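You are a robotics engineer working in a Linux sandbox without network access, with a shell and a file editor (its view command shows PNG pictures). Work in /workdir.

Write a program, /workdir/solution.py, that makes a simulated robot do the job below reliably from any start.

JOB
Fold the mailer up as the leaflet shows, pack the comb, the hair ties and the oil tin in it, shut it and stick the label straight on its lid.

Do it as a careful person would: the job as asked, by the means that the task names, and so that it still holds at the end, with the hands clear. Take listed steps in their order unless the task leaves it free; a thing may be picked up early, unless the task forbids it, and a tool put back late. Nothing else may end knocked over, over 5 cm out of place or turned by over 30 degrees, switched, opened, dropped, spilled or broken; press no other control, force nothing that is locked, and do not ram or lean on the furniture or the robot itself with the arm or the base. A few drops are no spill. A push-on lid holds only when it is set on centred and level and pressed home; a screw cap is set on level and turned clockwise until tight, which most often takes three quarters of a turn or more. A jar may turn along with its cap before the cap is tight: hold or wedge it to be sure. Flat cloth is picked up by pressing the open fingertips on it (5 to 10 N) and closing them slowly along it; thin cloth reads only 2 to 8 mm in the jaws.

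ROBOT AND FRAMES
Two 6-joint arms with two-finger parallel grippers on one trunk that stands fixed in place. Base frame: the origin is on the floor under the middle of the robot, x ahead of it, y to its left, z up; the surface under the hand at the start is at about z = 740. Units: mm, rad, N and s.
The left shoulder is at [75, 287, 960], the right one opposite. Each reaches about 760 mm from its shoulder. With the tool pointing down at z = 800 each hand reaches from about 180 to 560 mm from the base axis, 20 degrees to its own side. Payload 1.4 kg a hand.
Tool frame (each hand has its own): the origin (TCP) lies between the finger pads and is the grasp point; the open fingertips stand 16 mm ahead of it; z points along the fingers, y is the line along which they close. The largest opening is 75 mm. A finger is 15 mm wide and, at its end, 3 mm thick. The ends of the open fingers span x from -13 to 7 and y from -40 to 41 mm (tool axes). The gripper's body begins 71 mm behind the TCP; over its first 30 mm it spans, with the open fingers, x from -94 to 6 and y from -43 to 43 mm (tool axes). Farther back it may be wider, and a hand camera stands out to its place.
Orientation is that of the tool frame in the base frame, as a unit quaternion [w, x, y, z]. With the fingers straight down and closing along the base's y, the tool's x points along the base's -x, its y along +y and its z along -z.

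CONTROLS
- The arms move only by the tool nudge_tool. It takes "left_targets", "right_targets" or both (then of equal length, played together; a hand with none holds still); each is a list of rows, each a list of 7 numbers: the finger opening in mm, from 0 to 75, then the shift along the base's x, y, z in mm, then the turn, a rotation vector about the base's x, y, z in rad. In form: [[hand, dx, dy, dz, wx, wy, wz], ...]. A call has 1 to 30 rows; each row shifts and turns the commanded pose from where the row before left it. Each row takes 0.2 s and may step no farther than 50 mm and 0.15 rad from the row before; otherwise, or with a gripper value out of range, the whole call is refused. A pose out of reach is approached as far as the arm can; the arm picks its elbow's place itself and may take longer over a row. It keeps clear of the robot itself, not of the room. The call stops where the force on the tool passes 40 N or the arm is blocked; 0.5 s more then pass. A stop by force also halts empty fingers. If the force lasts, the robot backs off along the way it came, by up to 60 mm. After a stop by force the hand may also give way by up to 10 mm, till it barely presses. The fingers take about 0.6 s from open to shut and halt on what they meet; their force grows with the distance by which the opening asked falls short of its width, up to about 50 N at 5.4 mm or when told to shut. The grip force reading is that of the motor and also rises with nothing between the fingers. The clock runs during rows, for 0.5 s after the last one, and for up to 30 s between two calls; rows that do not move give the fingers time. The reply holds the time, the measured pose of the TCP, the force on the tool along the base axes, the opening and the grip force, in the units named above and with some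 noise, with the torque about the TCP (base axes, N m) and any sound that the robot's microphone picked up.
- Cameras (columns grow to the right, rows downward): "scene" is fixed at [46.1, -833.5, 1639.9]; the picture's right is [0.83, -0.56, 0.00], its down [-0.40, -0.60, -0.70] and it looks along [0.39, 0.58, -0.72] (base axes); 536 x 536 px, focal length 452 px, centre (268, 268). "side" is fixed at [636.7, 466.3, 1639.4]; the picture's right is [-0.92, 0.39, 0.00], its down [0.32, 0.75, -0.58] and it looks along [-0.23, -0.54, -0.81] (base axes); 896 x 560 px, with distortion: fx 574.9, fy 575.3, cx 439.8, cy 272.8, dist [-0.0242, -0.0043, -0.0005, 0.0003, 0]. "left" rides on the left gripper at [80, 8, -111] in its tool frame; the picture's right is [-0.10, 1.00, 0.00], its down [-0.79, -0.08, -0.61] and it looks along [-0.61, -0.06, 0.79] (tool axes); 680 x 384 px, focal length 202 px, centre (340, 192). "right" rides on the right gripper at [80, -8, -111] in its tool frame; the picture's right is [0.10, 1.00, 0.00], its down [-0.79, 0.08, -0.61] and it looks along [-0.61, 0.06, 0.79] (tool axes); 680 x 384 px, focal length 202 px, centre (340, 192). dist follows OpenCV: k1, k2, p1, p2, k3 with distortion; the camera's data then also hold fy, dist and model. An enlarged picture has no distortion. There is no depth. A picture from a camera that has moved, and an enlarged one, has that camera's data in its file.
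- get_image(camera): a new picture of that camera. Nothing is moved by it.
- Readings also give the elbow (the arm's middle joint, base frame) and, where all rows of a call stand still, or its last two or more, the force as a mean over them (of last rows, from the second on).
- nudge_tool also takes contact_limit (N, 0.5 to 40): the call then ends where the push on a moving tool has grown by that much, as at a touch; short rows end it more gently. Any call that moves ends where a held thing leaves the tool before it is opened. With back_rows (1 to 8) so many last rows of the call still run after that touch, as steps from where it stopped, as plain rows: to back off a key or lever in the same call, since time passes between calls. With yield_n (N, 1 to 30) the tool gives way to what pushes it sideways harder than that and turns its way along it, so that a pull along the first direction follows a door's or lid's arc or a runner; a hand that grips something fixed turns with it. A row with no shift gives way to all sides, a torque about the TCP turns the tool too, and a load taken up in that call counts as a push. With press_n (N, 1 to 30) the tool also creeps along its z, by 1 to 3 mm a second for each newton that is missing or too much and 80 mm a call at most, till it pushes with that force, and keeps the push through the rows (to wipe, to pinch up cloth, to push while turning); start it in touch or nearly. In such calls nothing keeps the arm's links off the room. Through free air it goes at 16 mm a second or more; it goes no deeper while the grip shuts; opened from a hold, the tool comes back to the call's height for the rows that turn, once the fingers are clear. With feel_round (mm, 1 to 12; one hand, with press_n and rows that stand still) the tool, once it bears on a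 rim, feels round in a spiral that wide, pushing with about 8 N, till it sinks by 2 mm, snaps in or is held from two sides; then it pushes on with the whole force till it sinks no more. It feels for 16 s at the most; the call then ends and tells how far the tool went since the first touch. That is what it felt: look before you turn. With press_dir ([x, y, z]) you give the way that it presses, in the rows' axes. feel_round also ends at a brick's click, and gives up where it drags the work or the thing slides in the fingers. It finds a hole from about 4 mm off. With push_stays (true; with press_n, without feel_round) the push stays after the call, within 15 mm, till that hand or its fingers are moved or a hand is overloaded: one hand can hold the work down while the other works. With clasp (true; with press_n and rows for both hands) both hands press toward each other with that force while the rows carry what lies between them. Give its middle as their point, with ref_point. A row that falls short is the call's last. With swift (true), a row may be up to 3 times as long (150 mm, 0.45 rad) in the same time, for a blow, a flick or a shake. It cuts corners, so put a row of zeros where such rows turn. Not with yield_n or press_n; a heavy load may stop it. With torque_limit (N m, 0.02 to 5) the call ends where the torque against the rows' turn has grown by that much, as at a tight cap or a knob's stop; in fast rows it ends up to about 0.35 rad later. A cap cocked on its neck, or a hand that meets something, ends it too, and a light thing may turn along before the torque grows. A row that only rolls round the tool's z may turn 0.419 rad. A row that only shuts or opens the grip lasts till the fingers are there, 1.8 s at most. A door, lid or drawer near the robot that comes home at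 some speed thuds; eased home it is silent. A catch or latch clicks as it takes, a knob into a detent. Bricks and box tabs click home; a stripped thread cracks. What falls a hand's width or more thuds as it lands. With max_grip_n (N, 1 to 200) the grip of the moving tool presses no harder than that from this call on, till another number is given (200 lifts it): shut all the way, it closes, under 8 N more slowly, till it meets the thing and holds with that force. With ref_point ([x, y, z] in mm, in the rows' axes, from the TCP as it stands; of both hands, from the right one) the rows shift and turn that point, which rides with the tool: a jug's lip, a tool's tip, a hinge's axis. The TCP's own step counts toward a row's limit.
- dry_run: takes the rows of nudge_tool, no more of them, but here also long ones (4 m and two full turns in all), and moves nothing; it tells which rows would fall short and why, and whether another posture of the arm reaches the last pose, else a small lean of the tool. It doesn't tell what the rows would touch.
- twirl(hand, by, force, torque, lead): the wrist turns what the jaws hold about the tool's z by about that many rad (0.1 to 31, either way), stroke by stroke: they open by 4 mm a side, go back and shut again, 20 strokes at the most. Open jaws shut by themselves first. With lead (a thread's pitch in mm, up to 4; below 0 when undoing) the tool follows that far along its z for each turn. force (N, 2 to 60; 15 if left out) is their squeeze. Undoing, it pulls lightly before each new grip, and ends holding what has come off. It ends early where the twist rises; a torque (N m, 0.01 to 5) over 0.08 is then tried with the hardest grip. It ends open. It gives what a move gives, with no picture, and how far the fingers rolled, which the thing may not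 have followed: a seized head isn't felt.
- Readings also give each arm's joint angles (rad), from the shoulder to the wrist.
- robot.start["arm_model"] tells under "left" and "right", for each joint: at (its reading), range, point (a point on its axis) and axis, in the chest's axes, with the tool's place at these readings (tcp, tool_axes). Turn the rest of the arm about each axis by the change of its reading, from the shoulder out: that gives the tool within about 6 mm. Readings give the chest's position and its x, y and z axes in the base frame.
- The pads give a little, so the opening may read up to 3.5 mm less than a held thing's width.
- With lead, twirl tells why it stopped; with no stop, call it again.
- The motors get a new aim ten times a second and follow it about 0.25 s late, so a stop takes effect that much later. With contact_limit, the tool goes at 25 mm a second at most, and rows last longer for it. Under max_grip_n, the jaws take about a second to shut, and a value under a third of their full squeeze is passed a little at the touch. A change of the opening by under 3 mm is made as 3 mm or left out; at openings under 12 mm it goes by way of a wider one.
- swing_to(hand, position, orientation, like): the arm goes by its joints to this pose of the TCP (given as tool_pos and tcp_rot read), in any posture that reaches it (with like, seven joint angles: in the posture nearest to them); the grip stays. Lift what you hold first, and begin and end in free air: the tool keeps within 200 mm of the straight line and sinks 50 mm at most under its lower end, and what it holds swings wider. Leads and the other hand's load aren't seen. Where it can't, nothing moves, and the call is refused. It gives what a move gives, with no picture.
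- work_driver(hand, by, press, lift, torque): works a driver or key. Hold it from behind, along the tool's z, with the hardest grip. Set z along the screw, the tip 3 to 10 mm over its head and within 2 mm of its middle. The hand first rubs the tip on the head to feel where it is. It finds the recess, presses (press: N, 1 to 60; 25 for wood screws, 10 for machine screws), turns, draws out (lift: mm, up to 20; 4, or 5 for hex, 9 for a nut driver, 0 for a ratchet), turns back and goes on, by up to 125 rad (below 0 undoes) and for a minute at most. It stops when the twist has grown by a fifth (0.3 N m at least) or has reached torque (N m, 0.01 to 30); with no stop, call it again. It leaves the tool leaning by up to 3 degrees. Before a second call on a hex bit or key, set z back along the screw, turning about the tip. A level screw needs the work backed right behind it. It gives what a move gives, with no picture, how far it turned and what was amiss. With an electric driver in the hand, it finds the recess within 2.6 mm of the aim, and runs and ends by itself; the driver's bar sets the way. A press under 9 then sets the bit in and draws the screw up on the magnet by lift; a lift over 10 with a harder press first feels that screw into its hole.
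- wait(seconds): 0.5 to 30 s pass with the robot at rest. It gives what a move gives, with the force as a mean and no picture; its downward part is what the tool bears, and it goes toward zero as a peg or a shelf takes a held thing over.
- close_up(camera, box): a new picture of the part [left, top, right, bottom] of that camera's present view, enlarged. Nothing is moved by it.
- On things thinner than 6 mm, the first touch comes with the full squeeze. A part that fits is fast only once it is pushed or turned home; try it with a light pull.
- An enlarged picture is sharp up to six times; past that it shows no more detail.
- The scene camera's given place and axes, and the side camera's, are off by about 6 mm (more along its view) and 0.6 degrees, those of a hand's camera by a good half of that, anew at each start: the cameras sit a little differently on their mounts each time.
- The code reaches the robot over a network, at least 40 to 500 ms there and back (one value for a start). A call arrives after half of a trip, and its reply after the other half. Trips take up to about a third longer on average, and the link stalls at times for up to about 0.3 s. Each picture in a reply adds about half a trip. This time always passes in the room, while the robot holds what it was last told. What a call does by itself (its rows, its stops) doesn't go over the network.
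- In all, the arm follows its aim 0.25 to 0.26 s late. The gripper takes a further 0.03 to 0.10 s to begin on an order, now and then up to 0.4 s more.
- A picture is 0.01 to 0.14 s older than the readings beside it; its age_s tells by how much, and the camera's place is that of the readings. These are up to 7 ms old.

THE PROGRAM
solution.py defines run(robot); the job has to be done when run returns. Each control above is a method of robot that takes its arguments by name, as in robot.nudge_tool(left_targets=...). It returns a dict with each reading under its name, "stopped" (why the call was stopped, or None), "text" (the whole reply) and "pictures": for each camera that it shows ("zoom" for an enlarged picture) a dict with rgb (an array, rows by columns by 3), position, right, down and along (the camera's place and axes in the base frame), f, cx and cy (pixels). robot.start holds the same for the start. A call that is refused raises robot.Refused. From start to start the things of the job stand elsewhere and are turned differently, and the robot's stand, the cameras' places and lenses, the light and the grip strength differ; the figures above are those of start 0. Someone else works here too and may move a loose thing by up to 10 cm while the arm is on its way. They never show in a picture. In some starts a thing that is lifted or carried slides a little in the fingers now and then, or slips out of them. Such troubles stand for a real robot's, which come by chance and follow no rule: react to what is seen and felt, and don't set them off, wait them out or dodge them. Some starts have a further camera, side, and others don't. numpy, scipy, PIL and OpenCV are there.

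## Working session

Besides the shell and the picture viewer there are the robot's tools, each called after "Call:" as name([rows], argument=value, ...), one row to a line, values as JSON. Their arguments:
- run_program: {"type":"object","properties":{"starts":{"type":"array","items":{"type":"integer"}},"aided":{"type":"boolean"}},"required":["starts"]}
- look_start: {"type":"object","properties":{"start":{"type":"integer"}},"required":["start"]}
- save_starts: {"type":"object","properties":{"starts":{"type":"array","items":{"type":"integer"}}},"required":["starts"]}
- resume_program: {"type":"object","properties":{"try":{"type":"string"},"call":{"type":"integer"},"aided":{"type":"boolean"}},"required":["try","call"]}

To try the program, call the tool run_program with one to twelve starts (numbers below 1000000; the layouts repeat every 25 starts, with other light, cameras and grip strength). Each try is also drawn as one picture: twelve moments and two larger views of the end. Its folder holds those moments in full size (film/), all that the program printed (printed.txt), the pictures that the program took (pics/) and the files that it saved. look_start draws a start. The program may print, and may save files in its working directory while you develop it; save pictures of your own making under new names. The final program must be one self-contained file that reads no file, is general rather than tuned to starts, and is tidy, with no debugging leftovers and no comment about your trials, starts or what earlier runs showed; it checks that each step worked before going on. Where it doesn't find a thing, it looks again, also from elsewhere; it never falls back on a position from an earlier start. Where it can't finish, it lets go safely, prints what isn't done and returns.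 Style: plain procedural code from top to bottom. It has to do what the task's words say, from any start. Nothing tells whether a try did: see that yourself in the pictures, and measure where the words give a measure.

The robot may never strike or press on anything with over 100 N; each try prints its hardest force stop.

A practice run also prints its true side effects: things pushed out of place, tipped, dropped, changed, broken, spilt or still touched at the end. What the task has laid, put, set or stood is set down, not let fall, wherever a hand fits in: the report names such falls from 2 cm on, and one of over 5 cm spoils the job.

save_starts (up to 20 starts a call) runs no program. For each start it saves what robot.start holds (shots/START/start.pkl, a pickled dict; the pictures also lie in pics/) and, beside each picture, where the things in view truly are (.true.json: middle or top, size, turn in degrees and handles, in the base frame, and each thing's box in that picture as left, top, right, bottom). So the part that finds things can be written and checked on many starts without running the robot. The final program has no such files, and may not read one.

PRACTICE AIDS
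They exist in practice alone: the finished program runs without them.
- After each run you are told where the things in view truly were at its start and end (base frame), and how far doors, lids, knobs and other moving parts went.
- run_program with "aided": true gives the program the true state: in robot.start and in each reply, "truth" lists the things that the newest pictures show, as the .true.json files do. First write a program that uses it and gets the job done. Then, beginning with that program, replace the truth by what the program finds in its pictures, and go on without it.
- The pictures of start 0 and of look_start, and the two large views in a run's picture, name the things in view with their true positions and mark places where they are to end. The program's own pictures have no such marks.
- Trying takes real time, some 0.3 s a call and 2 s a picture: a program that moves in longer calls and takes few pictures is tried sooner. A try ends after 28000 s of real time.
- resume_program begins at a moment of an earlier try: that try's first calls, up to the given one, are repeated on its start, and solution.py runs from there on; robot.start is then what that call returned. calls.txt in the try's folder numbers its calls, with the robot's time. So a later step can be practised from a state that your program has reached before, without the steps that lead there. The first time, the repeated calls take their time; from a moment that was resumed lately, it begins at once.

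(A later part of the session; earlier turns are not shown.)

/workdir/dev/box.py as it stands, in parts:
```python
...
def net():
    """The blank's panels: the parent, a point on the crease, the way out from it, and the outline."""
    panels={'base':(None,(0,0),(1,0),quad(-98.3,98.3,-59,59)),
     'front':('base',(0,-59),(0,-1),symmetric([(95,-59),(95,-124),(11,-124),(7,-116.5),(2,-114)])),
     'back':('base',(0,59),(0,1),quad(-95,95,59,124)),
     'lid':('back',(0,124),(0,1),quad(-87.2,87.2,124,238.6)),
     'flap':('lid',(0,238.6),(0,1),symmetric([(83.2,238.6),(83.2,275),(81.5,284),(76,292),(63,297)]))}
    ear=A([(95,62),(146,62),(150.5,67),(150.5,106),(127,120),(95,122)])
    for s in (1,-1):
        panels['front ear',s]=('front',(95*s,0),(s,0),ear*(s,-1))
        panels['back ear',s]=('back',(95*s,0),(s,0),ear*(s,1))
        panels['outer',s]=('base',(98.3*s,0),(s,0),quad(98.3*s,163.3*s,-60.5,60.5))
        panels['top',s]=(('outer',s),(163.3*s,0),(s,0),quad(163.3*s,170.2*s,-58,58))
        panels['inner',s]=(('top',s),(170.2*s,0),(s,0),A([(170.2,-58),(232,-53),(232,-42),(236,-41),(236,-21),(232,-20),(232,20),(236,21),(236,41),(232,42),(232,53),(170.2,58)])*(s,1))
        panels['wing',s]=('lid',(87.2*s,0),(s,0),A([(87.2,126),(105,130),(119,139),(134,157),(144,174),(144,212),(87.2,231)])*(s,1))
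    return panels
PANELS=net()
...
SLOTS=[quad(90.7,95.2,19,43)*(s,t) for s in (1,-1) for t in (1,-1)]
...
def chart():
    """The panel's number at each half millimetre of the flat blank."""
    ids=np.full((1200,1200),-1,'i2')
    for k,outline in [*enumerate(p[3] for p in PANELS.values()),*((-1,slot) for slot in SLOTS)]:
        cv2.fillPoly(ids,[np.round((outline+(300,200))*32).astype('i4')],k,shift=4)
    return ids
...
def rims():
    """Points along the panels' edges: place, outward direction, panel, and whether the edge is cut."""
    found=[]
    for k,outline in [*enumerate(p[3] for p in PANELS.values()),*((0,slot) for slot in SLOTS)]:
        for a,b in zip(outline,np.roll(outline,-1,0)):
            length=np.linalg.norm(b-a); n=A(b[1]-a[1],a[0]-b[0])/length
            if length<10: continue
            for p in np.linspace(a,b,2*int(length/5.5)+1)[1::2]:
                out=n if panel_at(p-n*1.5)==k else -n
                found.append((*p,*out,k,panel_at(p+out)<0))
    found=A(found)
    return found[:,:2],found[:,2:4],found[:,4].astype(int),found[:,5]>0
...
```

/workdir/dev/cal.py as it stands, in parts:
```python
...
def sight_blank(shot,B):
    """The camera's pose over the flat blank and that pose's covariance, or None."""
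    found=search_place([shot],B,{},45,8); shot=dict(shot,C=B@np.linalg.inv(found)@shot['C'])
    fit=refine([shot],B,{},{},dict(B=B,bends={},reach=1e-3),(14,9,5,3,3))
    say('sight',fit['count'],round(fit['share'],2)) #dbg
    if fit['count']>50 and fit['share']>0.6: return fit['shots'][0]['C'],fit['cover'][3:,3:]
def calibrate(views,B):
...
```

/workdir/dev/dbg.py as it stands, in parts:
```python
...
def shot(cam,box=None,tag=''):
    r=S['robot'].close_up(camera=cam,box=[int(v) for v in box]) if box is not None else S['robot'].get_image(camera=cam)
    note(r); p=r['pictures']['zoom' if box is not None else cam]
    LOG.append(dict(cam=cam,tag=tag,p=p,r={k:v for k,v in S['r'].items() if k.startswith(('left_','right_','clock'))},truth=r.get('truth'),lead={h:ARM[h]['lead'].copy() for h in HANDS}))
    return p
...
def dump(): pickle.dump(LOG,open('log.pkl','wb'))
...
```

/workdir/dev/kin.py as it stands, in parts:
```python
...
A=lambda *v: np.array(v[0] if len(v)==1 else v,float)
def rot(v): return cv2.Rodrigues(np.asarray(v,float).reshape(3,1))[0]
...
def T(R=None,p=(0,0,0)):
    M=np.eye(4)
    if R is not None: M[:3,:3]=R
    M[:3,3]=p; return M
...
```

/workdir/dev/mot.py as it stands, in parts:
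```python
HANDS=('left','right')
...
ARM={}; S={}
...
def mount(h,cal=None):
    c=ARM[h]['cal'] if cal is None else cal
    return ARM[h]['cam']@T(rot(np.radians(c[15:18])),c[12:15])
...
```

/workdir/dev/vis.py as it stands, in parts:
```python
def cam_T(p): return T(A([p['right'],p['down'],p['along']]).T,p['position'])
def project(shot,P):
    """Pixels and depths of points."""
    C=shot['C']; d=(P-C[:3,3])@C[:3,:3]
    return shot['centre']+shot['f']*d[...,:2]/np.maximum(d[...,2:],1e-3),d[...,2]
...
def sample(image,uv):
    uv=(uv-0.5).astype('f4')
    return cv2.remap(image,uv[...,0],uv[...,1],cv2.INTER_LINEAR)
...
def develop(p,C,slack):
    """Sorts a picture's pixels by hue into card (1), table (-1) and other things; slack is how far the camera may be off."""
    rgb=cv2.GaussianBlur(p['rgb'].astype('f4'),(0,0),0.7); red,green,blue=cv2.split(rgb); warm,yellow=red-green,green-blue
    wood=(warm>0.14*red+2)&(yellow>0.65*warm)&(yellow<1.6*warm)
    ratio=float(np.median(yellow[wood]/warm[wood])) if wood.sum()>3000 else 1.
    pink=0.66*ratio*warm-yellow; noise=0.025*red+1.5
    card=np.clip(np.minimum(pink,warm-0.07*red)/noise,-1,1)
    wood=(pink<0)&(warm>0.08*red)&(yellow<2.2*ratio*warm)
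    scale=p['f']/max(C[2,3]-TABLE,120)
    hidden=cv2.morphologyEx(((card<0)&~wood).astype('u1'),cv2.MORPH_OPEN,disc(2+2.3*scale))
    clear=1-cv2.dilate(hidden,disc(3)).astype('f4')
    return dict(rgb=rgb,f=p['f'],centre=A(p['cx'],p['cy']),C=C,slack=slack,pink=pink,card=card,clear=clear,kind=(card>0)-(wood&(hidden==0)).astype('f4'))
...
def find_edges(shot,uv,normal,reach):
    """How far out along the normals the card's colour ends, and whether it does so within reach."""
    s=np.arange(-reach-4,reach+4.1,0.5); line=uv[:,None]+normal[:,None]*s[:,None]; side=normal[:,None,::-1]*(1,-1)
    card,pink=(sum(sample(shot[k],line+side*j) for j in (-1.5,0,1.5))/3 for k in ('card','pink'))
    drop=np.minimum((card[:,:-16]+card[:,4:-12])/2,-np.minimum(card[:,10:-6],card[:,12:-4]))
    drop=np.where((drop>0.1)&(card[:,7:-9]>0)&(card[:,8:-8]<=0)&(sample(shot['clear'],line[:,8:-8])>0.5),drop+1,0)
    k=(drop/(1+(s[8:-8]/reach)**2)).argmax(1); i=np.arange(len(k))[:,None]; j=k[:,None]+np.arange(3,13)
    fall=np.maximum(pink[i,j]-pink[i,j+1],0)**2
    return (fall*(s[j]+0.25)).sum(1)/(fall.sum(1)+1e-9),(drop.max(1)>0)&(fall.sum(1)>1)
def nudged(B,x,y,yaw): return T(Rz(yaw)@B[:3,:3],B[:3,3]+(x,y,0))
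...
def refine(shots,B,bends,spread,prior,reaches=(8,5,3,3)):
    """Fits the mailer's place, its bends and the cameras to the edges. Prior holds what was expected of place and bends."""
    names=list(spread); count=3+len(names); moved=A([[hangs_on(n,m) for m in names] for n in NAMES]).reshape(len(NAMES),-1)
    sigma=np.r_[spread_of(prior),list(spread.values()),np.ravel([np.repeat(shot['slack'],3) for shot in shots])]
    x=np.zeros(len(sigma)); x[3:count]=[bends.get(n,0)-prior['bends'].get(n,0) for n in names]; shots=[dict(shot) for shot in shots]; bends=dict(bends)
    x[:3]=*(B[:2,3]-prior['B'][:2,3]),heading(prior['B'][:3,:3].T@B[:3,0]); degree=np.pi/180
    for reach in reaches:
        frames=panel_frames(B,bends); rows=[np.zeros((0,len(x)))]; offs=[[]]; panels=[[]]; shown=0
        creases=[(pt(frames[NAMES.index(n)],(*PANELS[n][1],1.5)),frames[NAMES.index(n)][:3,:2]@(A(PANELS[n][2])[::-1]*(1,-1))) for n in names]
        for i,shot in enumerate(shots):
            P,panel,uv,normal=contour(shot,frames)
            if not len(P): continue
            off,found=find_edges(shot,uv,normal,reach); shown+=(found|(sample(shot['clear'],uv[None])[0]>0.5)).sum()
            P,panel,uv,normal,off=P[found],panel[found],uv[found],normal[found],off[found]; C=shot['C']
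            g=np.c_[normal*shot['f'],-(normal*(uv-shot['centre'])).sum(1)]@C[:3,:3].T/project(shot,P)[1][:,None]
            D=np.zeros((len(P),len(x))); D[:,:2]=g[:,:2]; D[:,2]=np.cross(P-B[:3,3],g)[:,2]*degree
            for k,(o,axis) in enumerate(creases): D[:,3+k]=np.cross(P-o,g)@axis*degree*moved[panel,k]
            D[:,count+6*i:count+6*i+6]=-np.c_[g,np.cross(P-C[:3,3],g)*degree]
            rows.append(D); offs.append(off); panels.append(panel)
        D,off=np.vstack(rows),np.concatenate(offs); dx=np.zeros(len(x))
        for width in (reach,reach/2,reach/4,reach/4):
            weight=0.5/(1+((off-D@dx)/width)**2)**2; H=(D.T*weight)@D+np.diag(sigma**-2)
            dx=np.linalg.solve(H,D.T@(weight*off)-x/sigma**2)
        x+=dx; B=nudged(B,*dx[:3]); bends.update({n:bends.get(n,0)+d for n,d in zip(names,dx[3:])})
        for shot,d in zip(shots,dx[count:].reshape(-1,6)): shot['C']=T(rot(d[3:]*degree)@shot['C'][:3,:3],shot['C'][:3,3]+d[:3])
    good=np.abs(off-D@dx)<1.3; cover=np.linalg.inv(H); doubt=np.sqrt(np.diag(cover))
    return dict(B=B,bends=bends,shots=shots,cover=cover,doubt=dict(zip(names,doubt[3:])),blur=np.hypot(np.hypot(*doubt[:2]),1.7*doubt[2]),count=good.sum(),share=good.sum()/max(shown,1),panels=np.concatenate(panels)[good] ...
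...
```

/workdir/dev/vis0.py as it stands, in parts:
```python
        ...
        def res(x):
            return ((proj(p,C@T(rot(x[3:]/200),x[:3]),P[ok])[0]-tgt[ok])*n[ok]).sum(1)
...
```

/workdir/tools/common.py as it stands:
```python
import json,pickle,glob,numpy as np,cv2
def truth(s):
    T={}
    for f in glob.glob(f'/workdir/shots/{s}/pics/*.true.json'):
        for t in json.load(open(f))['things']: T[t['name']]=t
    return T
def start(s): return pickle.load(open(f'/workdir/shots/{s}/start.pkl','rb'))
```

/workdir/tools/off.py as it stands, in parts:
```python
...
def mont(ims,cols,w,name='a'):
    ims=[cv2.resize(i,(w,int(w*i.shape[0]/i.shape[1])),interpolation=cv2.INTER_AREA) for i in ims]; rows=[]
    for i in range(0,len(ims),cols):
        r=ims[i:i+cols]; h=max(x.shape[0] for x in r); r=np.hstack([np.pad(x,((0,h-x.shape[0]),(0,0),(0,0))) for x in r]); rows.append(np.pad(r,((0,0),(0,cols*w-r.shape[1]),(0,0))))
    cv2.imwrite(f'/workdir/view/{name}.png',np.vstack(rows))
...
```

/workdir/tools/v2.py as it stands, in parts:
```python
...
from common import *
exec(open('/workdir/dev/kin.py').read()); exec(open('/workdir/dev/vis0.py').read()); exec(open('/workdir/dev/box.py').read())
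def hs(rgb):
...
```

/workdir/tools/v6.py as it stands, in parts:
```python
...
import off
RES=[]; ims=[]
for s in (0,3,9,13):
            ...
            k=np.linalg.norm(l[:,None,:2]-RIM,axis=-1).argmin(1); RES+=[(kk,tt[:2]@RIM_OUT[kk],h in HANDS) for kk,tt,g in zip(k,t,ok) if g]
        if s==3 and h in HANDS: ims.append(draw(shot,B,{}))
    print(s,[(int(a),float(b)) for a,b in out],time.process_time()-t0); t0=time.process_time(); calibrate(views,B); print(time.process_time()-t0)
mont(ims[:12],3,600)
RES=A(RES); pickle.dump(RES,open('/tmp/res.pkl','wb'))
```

View /workdir/view/a.png

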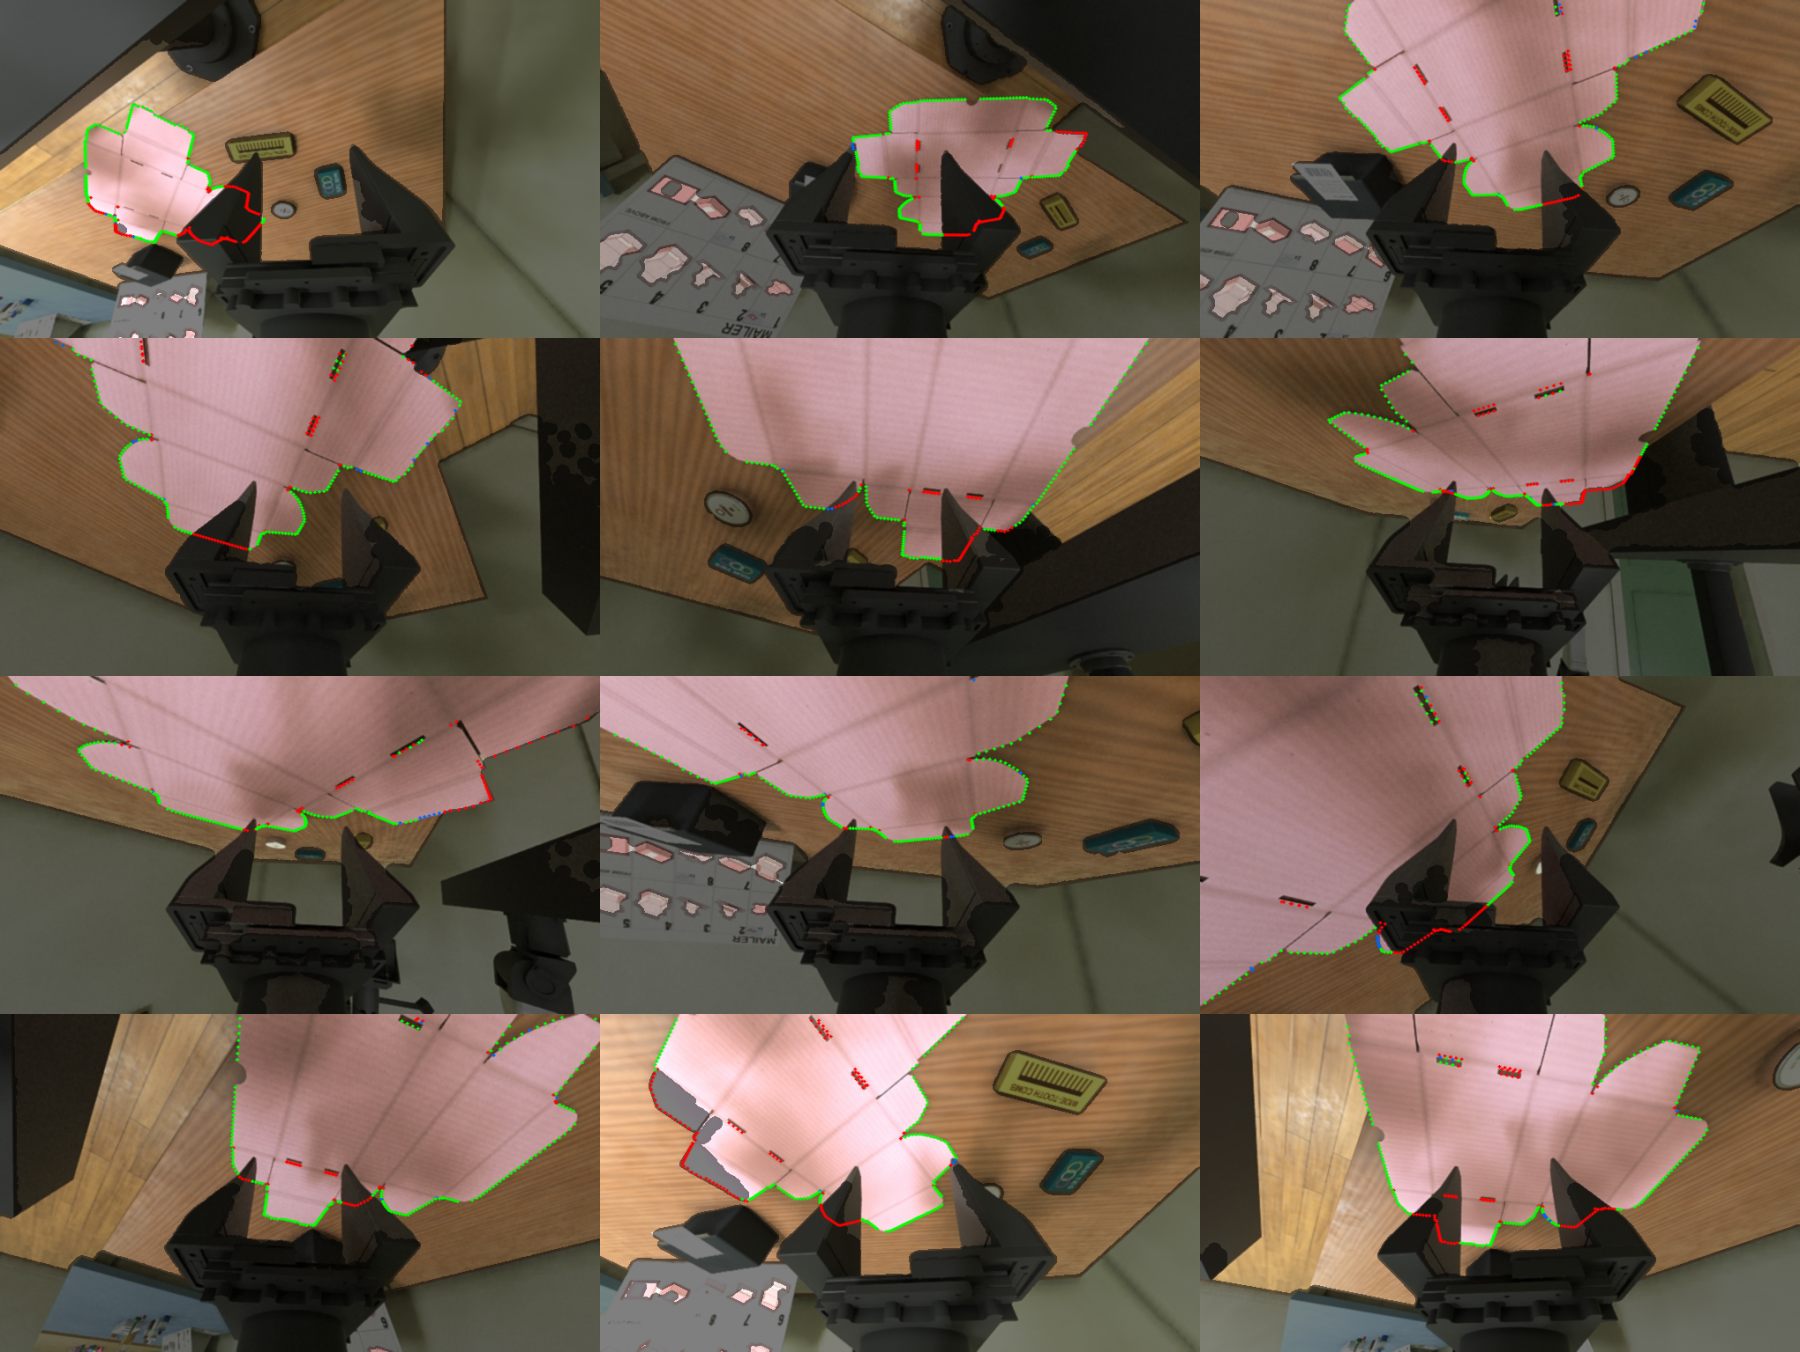

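```bash
cd /workdir && cat > tools/v7.py <<'E'
from off import *
L=pickle.load(open(f'/workdir/runs/071_start13/log.pkl','rb'))
ims=[]
for i in (2,12,13,16,18,0):
    p=L[i]['p']; s=develop(p,cam_T(p),(1,1)); ims+=[p['rgb'][...,::-1],np.dstack([(s['clear']<.5)*120,(s['kind']<0)*150,(s['kind']>0)*255]).astype('u1')]
    r=p['rgb'].reshape(-1,3); print(np.percentile(r,[50,80,95],axis=0).ravel())
mont(ims,4,450)
RES=pickle.load(open('/tmp/res.pkl','rb'))
m=A([np.median(RES[RES[:,0]==k,1]) if (RES[:,0]==k).sum()>5 else np.nan for k in range(len(RIM))])
print('all',np.nanmedian(m),np.median(RES[RES[:,2]==0,1]))
for k in range(len(RIM)):
    if abs(m[k])>0.45 and RIM[k,0]>0: print(RIM[k],RIM_OUT[k],round(m[k],1),end=' | ')
E
cd tools && python3 v7.py
```

```text
[211. 166. 128. 255. 255. 241. 255. 255. 255.]
[253. 195. 137. 255. 255. 255. 255. 255. 255.]
[252. 192. 144. 255. 255. 254. 255. 255. 255.]
[254. 251. 197. 255. 255. 255. 255. 255. 255.]
[254. 254. 250. 255. 255. 255. 255. 255. 255.]
[140.  96.  61. 233. 193. 182. 252. 238. 225.]
all 0.015558746088498054 -0.06410077194453834
[  95. -121.] [ 1. -0.] 2.7 | [ 95. 121.] [1. 0.] 5.3 | [ 87.2 218.5] [1. 0.] 13.8 | [ 87.2 224.3] [1. 0.] 7.8 | [ 87.2 230. ] [1. 0.] 2.6 | [ 87.2 235.7] [1. 0.] 0.8 | [ 78.8 238.6] [0. 1.] 7.7 | [ 72.8 293.2] [0.4 0.9] -0.5 | [ 150.5 -103.2] [ 1. -0.] -0.5 | [ 147.6 -107.8] [ 0.5 -0.9] -0.5 | [ 141.7 -111.2] [ 0.5 -0.9] -0.6 | [ 135.8 -114.8] [ 0.5 -0.9] -0.8 | [ 129.9 -118.2] [ 0.5 -0.9] -1.2 | [ 123.8 -120.2] [ 0.1 -1. ] -0.5 | [135.8 114.8] [0.5 0.9] -0.5 | [129.9 118.2] [0.5 0.9] -0.8 | [148.5 -60.5] [ 0. -1.] 1.4 | [154.4 -60.5] [ 0. -1.] 0.6 | [163.3 -57.8] [1. 0.] 1.4 | [163.3  57.8] [1. 0.] 0.5 | [170.2 -55.2] [1. 0.] 3.6 | [170.2  55.2] [1. 0.] 3.4 | [173.  -57.8] [ 0.1 -1. ] -1.1 | [178.6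 -57.3] [ 0.1 -1. ] -0.8 | [184.2 -56.9] [ 0.1 -1. ] -0.5 | [218.  -54.1] [ 0.1 -1. ] 0.7 | [223.6 -53.7] [ 0.1 -1. ] 0.6 | [229.2 -53.2] [ 0.1 -1. ] 0.7 | [232.  -50.2] [1. 0.] 1.0 | [232.  -44.8] [1. 0.] 1.5 | [236.  -37.7] [1. 0.] -0.8 | [236. -31.] [1. 0.] -0.7 | [236.  -24.3] [1. 0.] -0.8 | [232.  -17.1] [1. 0.] 1.5 | [232.  -11.4] [1. 0.] 1.2 | [232.   -5.7] [1. 0.] 1.2 | [232.   0.] [1. 0.] 1.4 | [232.    5.7] [1. 0.] 1.4 | [232.   11.4] [1. 0.] 1.3 | [232.   17.1] [1. 0.] 1.9 | [232.   44.8] [1. 0.] 1.8 | [232.   50.2] [1. 0.] 1.2 | [189.9  56.4] [0.1 1. ] -0.7 | [184.2  56.9] [0.1 1. ] -0.9 | [178.6  57.3] [0.1 1. ] -1.2 | [173.   57.8] [0.1 1. ] -1.4 | [ 96.1 128. ] [ 0.2 -1. ] 0.9 | [112.  134.5] [ 0.5 -0.8] -0.6 | [116.7 137.5] [ 0.5 -0.8] -1.0 | [120.9 141.2] [ 0.8 -0.6] -1.3 | [124.6 145.8] [ 0.8 -0.6] -0.8 | [128.4 150.2] [ 0.8 -0.6] -0.8 | [132.1 154.8] [ 0.8 -0.6] -1.0 | [135.7 159.8] [ 0.9 -0.5] -1.0 | [139.  165.5] [ 0.9 -0.5] -0.6 | [142.3 171.2] [ 0.9 -0.5] -0.6 | [118.4 220.6] [0.3 0.9] 0.5 | [112.8 222.4] [0.3 0.9] 0.6 | [107.1 224.3] [0.3 0.9] 0.6 | [101.4 226.2] [0.3 0.9] 0.7 | [ 95.7 228.2] [0.3 0.9] 0.7 | [ 90.  230.1] [0.3 0.9] 1.3 | 
```

View /workdir/view/a.png

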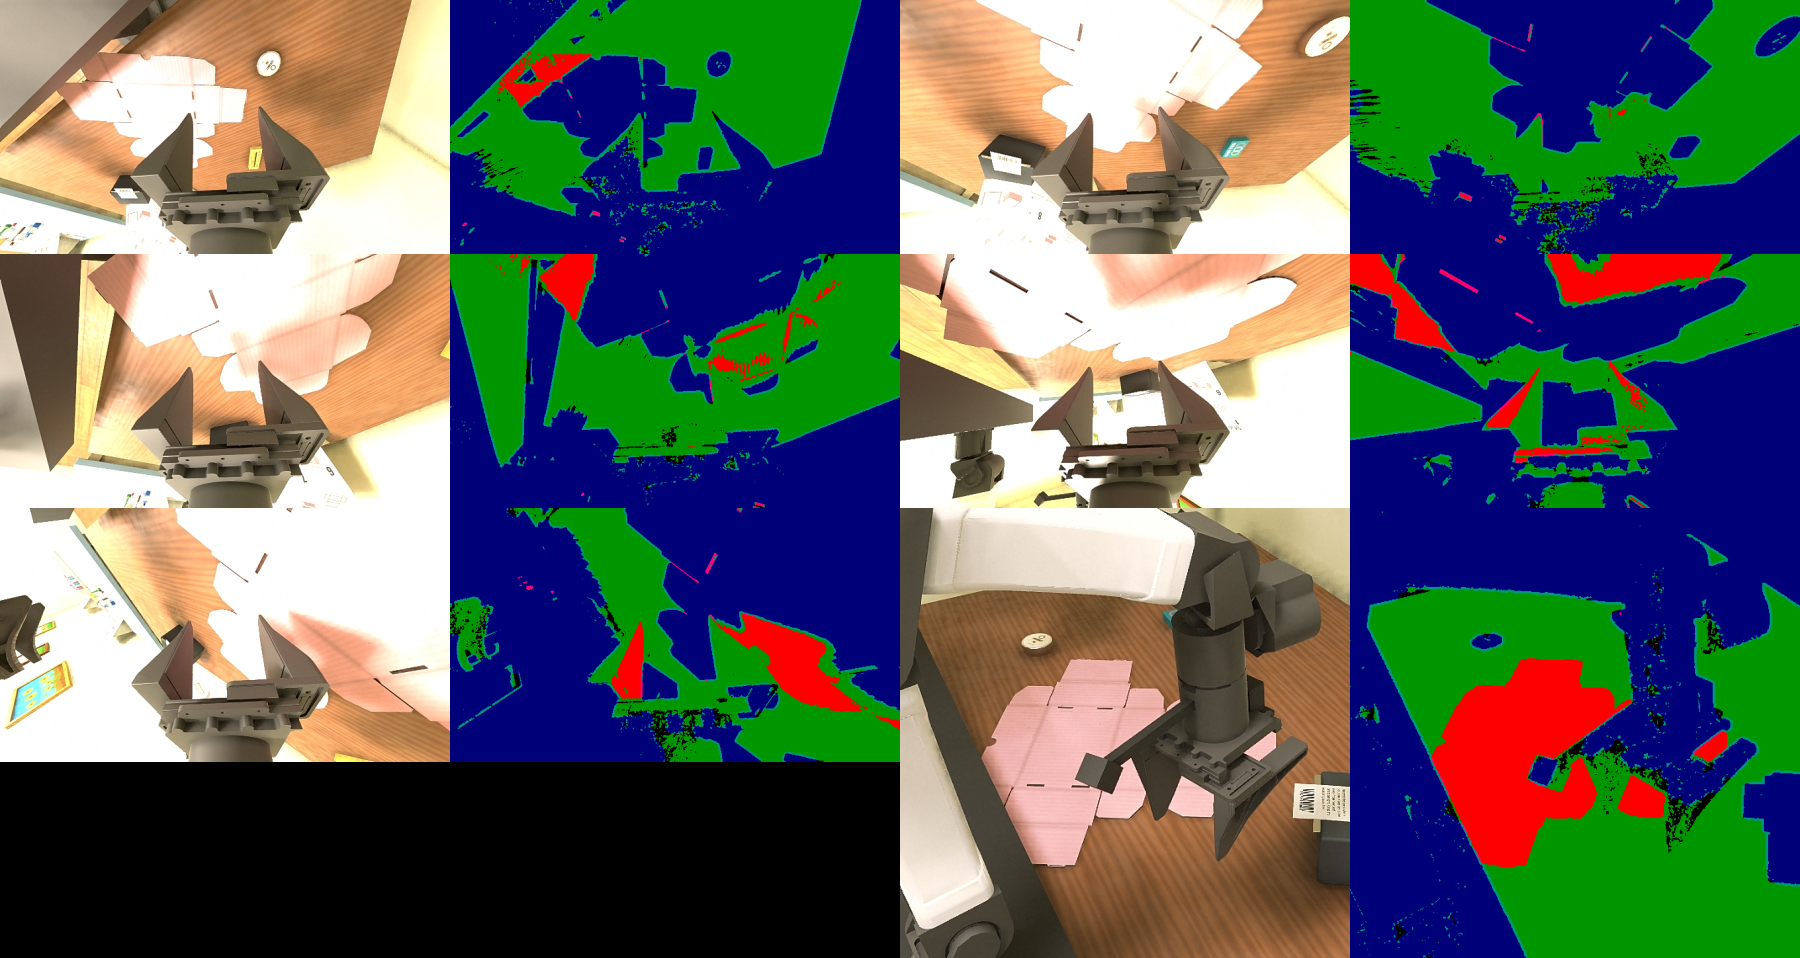

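```bash
cd /workdir && python3 - <<'E'
import re
s=open('dev/box.py').read()
s=s.replace("(127,120),(95,122)","(126.5,119.2),(95,122)")
s=s.replace("[(170.2,-58),(232,-53),(232,-42),(236,-41),(236,-21),(232,-20),(232,20),(236,21),(236,41),(232,42),(232,53),(170.2,58)]","[(170.2,-56.7),(233.3,-53.6),(233.3,-42),(235.4,-41),(235.4,-21),(233.3,-20),(233.3,20),(235.4,21),(235.4,41),(233.3,42),(233.3,53.6),(170.2,56.7)]")
s=s.replace("(87.2,126),(105,130),(119,139),(134,157),(144,174),(144,212),(87.2,231)","(87.2,125.5),(105,130),(118.3,139.7),(133.2,157.6),(143.6,174),(144,212),(87.2,232)")
s=re.sub(r"SLOTS=.*\n","",s)
s=s.replace("for k,outline in [*enumerate(p[3] for p in PANELS.values()),*((-1,slot) for slot in SLOTS)]:","for k,(_,_,_,outline) in enumerate(PANELS.values()):").replace("for k,outline in [*enumerate(p[3] for p in PANELS.values()),*((0,slot) for slot in SLOTS)]:","for k,(_,_,_,outline) in enumerate(PANELS.values()):")
open('dev/box.py','w').write(s)
s=open('dev/vis.py').read()
s=s.replace("""    wood=(warm>0.14*red+2)&(yellow>0.65*warm)&(yellow<1.6*warm)
""","""    wood=(warm>0.14*red+2)&(yellow>0.65*warm)&(yellow<1.6*warm)&(red<235)
""")
s=s.replace("""    pink=0.66*ratio""","""    burnt=np.clip((red-232)/16,0,1); burnt*=cv2.GaussianBlur(burnt,(0,0),4)>0.33
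    warm=np.maximum(warm,0.23*green*burnt)
    pink=0.66*ratio""")
s=s.replace("(drop.max(1)>0)&(fall.sum(1)>1)","(drop.max(1)>0)&(fall.sum(1)>(0.014*sample(shot['rgb'],uv[None])[0,:,0])**2)")
s=s.replace("np.ravel([np.repeat(shot['slack'],3) for shot in shots])]","np.ravel([[*np.repeat(shot['slack'],3),0.4] for shot in shots])]")
s=s.replace("D[:,count+6*i:count+6*i+6]=-np.c_[g,np.cross(P-C[:3,3],g)*degree]\n            rows.append(D); offs.append(off)","D[:,count+7*i:count+7*i+7]=np.c_[-g,np.cross(g,P-C[:3,3])*degree,np.ones(len(P))]\n            rows.append(D); offs.append(off-x[count+7*i+6])")
s=s.replace("dx[count:].reshape(-1,6)): shot['C']=T(rot(d[3:]*degree)","dx[count:].reshape(-1,7)): shot['C']=T(rot(d[3:6]*degree)")
open('dev/vis.py','w').write(s)
s=open('dev/cal.py').read()
s=s.replace("fit['cover'][3:,3:]","fit['cover'][3:9,3:9]")
open('dev/cal.py','w').write(s)
E
cd tools && sed -i 's/if s==3 and h/if s==13 and h=="left" and h/' v6.py && python3 v6.py
```

```text
0 [(158, 0.95), (228, 0.81), (154, 0.73), (189, 0.85), (167, 0.93), (133, 0.93), (116, 0.8), (161, 0.86), (139, 0.95), (124, 0.87), (104, 0.94), (162, 0.8), (154, 0.93), (113, 0.52), (136, 0.7), (98, 0.33), (181, 0.74), (126, 0.86), (150, 0.76), (105, 0.94)] 1.513310885
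cal [2.6 3.3 1.3] [-1.2  1.   0.5  1.1  0.1 -0.9  0.9 -2.4  1.9  0.4 -1.1  0.1  1.   4.  -0.1  0.1 -0.1 -0.1] [ 1.3  0.4  0.8 -3.   1.2 -1.8 -1.1  2.2  1.7 -0.1 -0.6  0.1 -0.3  3.  -0.8 -0.   0.2  0.1] [0.5 0.5 0.3 0.3 0.7 0.8 0.7 0.7 0.7 0.5 0.5 0.5 0.7 0.6 0.6 0.7]
1.2548451849999998
3 [(201, 0.94), (160, 0.72), (175, 0.91), (209, 0.94), (179, 0.89), (153, 0.91), (124, 0.77), (157, 0.81), (140, 0.88), (148, 0.93), (119, 0.88), (169, 0.86), (186, 0.9), (163, 0.82), (139, 0.86), (250, 0.86), (221, 0.85), (141, 0.91), (150, 0.87), (128, 0.93)] 1.54094438
cal [-2.5 -0.1  0.6] [ 0.1  0.9  0.8  0.3  1.1 -0.2  0.3 -2.  -0.6  0.2 -1.3 -0.  -2.3 -0.3  2.1 -0.2 -0.4 -0.2] [ 0.8  0.8  0.6 -0.6  2.2 -0.5 -0.1  2.  -1.9 -0.  -1.1  0.1 -0.2  2.7 -5.9  0.2 -0.1 -0.1] [0.6 0.5 0.4 0.5 0.4 0.4 0.8 0.7 0.4 0.9 0.8 0.6 0.6 0.5 0.8 0.9 0.5 1. ]
1.4165743479999993
9 [(242, 0.95), (114, 0.83), (185, 0.83), (173, 0.88), (150, 0.94), (138, 0.86), (126, 0.76), (182, 0.81), (143, 0.86), (131, 0.9), (123, 0.89), (123, 0.9), (176, 0.88), (163, 0.88), (98, 0.74), (219, 0.81), (163, 0.81), (131, 0.88), (152, 0.88), (101, 0.89)] 1.6140396700000004
cal [-1.4  5.2  0.4] [-0.8  0.5  1.   0.2  0.3 -1.   0.9 -2.8  2.7  0.5 -0.7  0.1  0.2  1.9 -3.5  0.2 -0.1 -0. ] [ 1.4  0.5  0.2 -1.2  2.3 -0.1 -0.8  2.5 -1.5 -0.  -0.7  0.1 -1.7  1.7  4.5  0.2 -0.   0. ] [0.4 0.6 0.4 1.  0.5 0.4 0.5 0.7 0.5 0.5 0.3 0.4 0.6 0.5 0.8 0.5 0.6 0.9]
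1.2473407300000012
13 [(154, 0.86), (105, 0.85), (212, 0.87), (153, 0.8), (176, 0.86), (150, 0.69), (133, 0.64), (218, 0.81), (176, 0.85), (140, 0.93), (159, 0.8), (134, 0.94), (152, 0.75), (125, 0.74), (126, 0.79), (190, 0.82), (160, 0.92), (105, 0.7), (110, 0.77), (129, 0.65)] 1.713719535000001
cal [10.4  2.4 -0.6] [ 0.5  0.7 -0.1 -2.9  1.9 -3.2 -0.5 -1.2  3.2  0.1 -0.3 -0.   0.8  2.1 -2.7 -0.1 -0.1 -0. ] [ 0.1  1.3  0.5 -3.2  0.5  2.5 -0.1  1.1 -0.2 -0.2 -1.7  0.   1.8  4.3  6.3  0.1  0.2  0.1] [0.4 0.4 0.3 0.6 0.6 0.6 0.4 0.7 0.3 0.9 0.2 0.4 0.6 0.7 0.9 0.4 0.6 0.7]
1.4106436760000012
```

View /workdir/view/a.png

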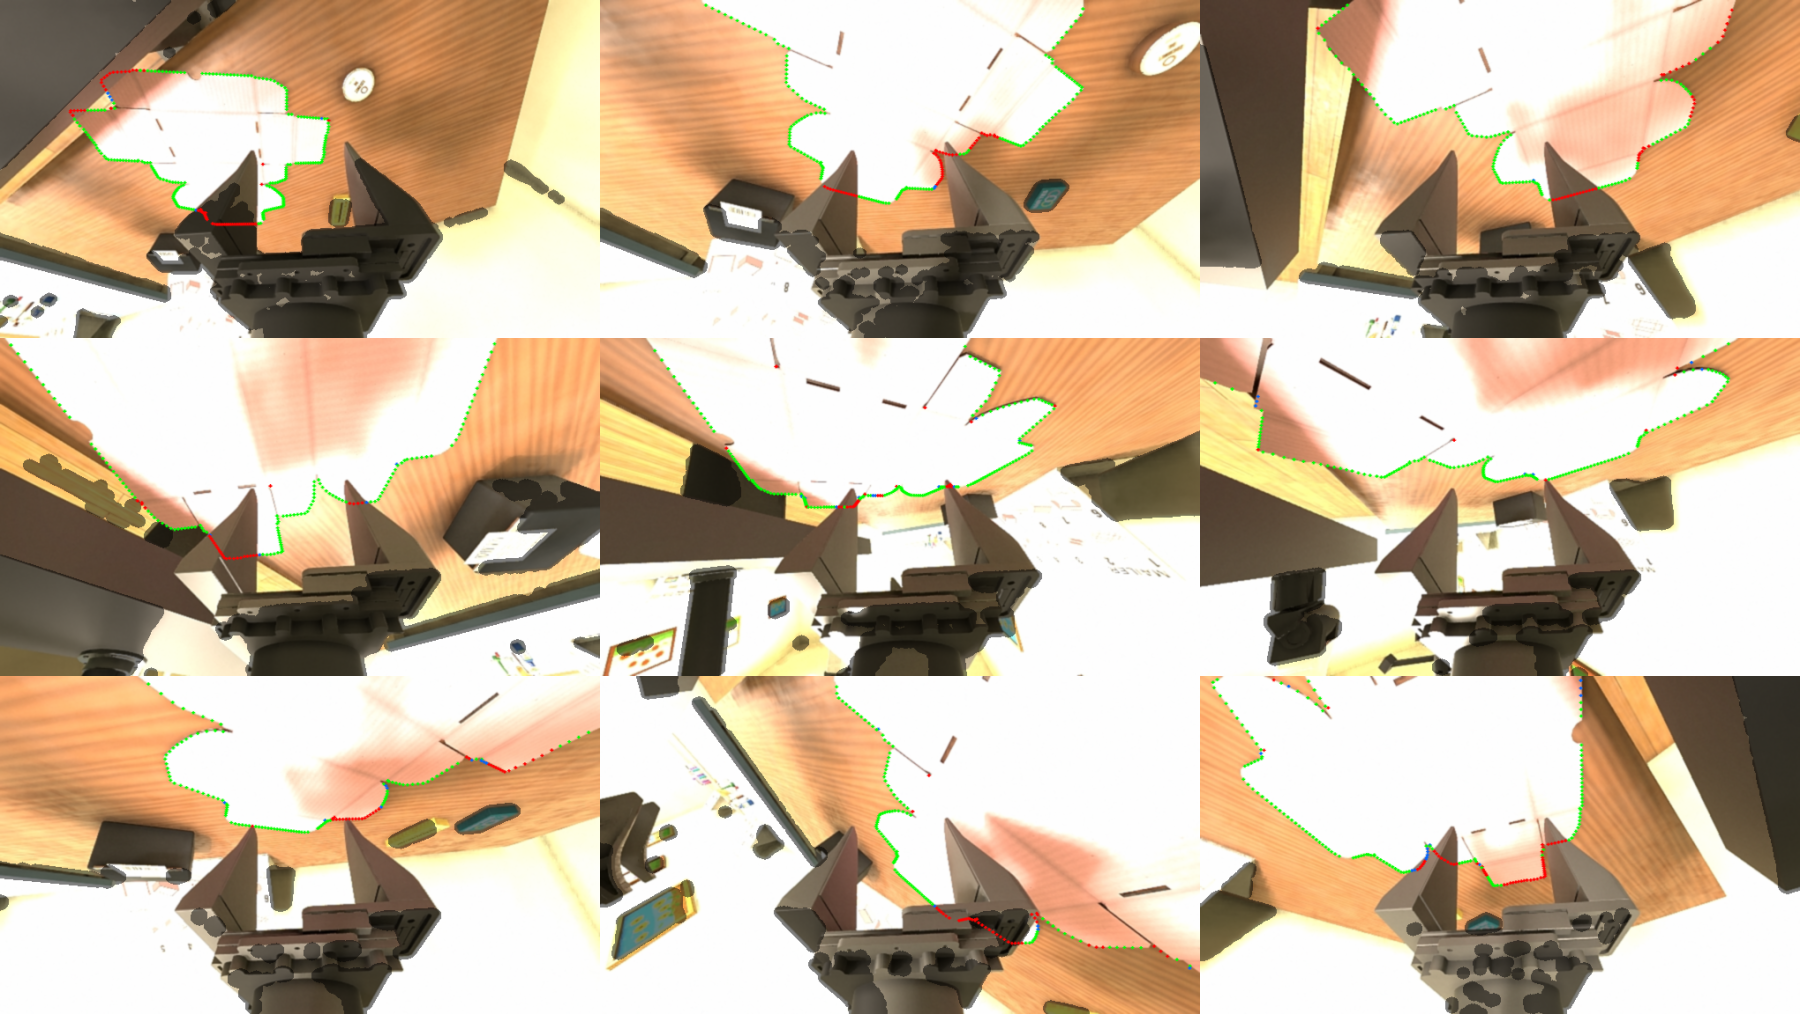

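```bash
cd /workdir/tools && cat >> v6.py <<'E'
E
python3 - <<'E'
s=open('v6.py').read()
s=s.replace("mont(ims[:12],3,600)","mont(tips,4,450)").replace("RES=[]; ims=[]","RES=[]; ims=[]; tips=[]")
s=s.replace("print(time.process_time()-t0)\n","""print(time.process_time()-t0)
    pickle.dump((views,B,ARM),open(f'/tmp/views{s}.pkl','wb'))
    for h in HANDS:
        e=[e for e in L[:-1] if e['cam']==h][1]; p=e['p']; k=8; w=e['r'][h+'_width']
        for sg in (-1,1):
            sh=dict(C=mount(h),f=p['f'],centre=A(p['cx'],p['cy'])); c=project(sh,A(0,sg*w/2,16))[0].astype(int)-(28,16)
            im=cv2.resize(p['rgb'][c[1]:c[1]+40,c[0]:c[0]+56,::-1],None,fx=k,fy=k,interpolation=cv2.INTER_CUBIC)
            for C,col in((mount(h),(0,255,0)),(ARM[h]['cam'],(255,0,0))):
                P=A([(6,0,-10),(5,0,16),(-5,0,16)])+(0,sg*w/2,0); u=(project(dict(sh,C=C),P)[0]-c)*k
                cv2.polylines(im,[u.astype('i4')],False,col,1)
            tips.append(im)
""")
open('v6.py','w').write(s)
E
python3 v6.py >/dev/null
```

```text
(no output)
```

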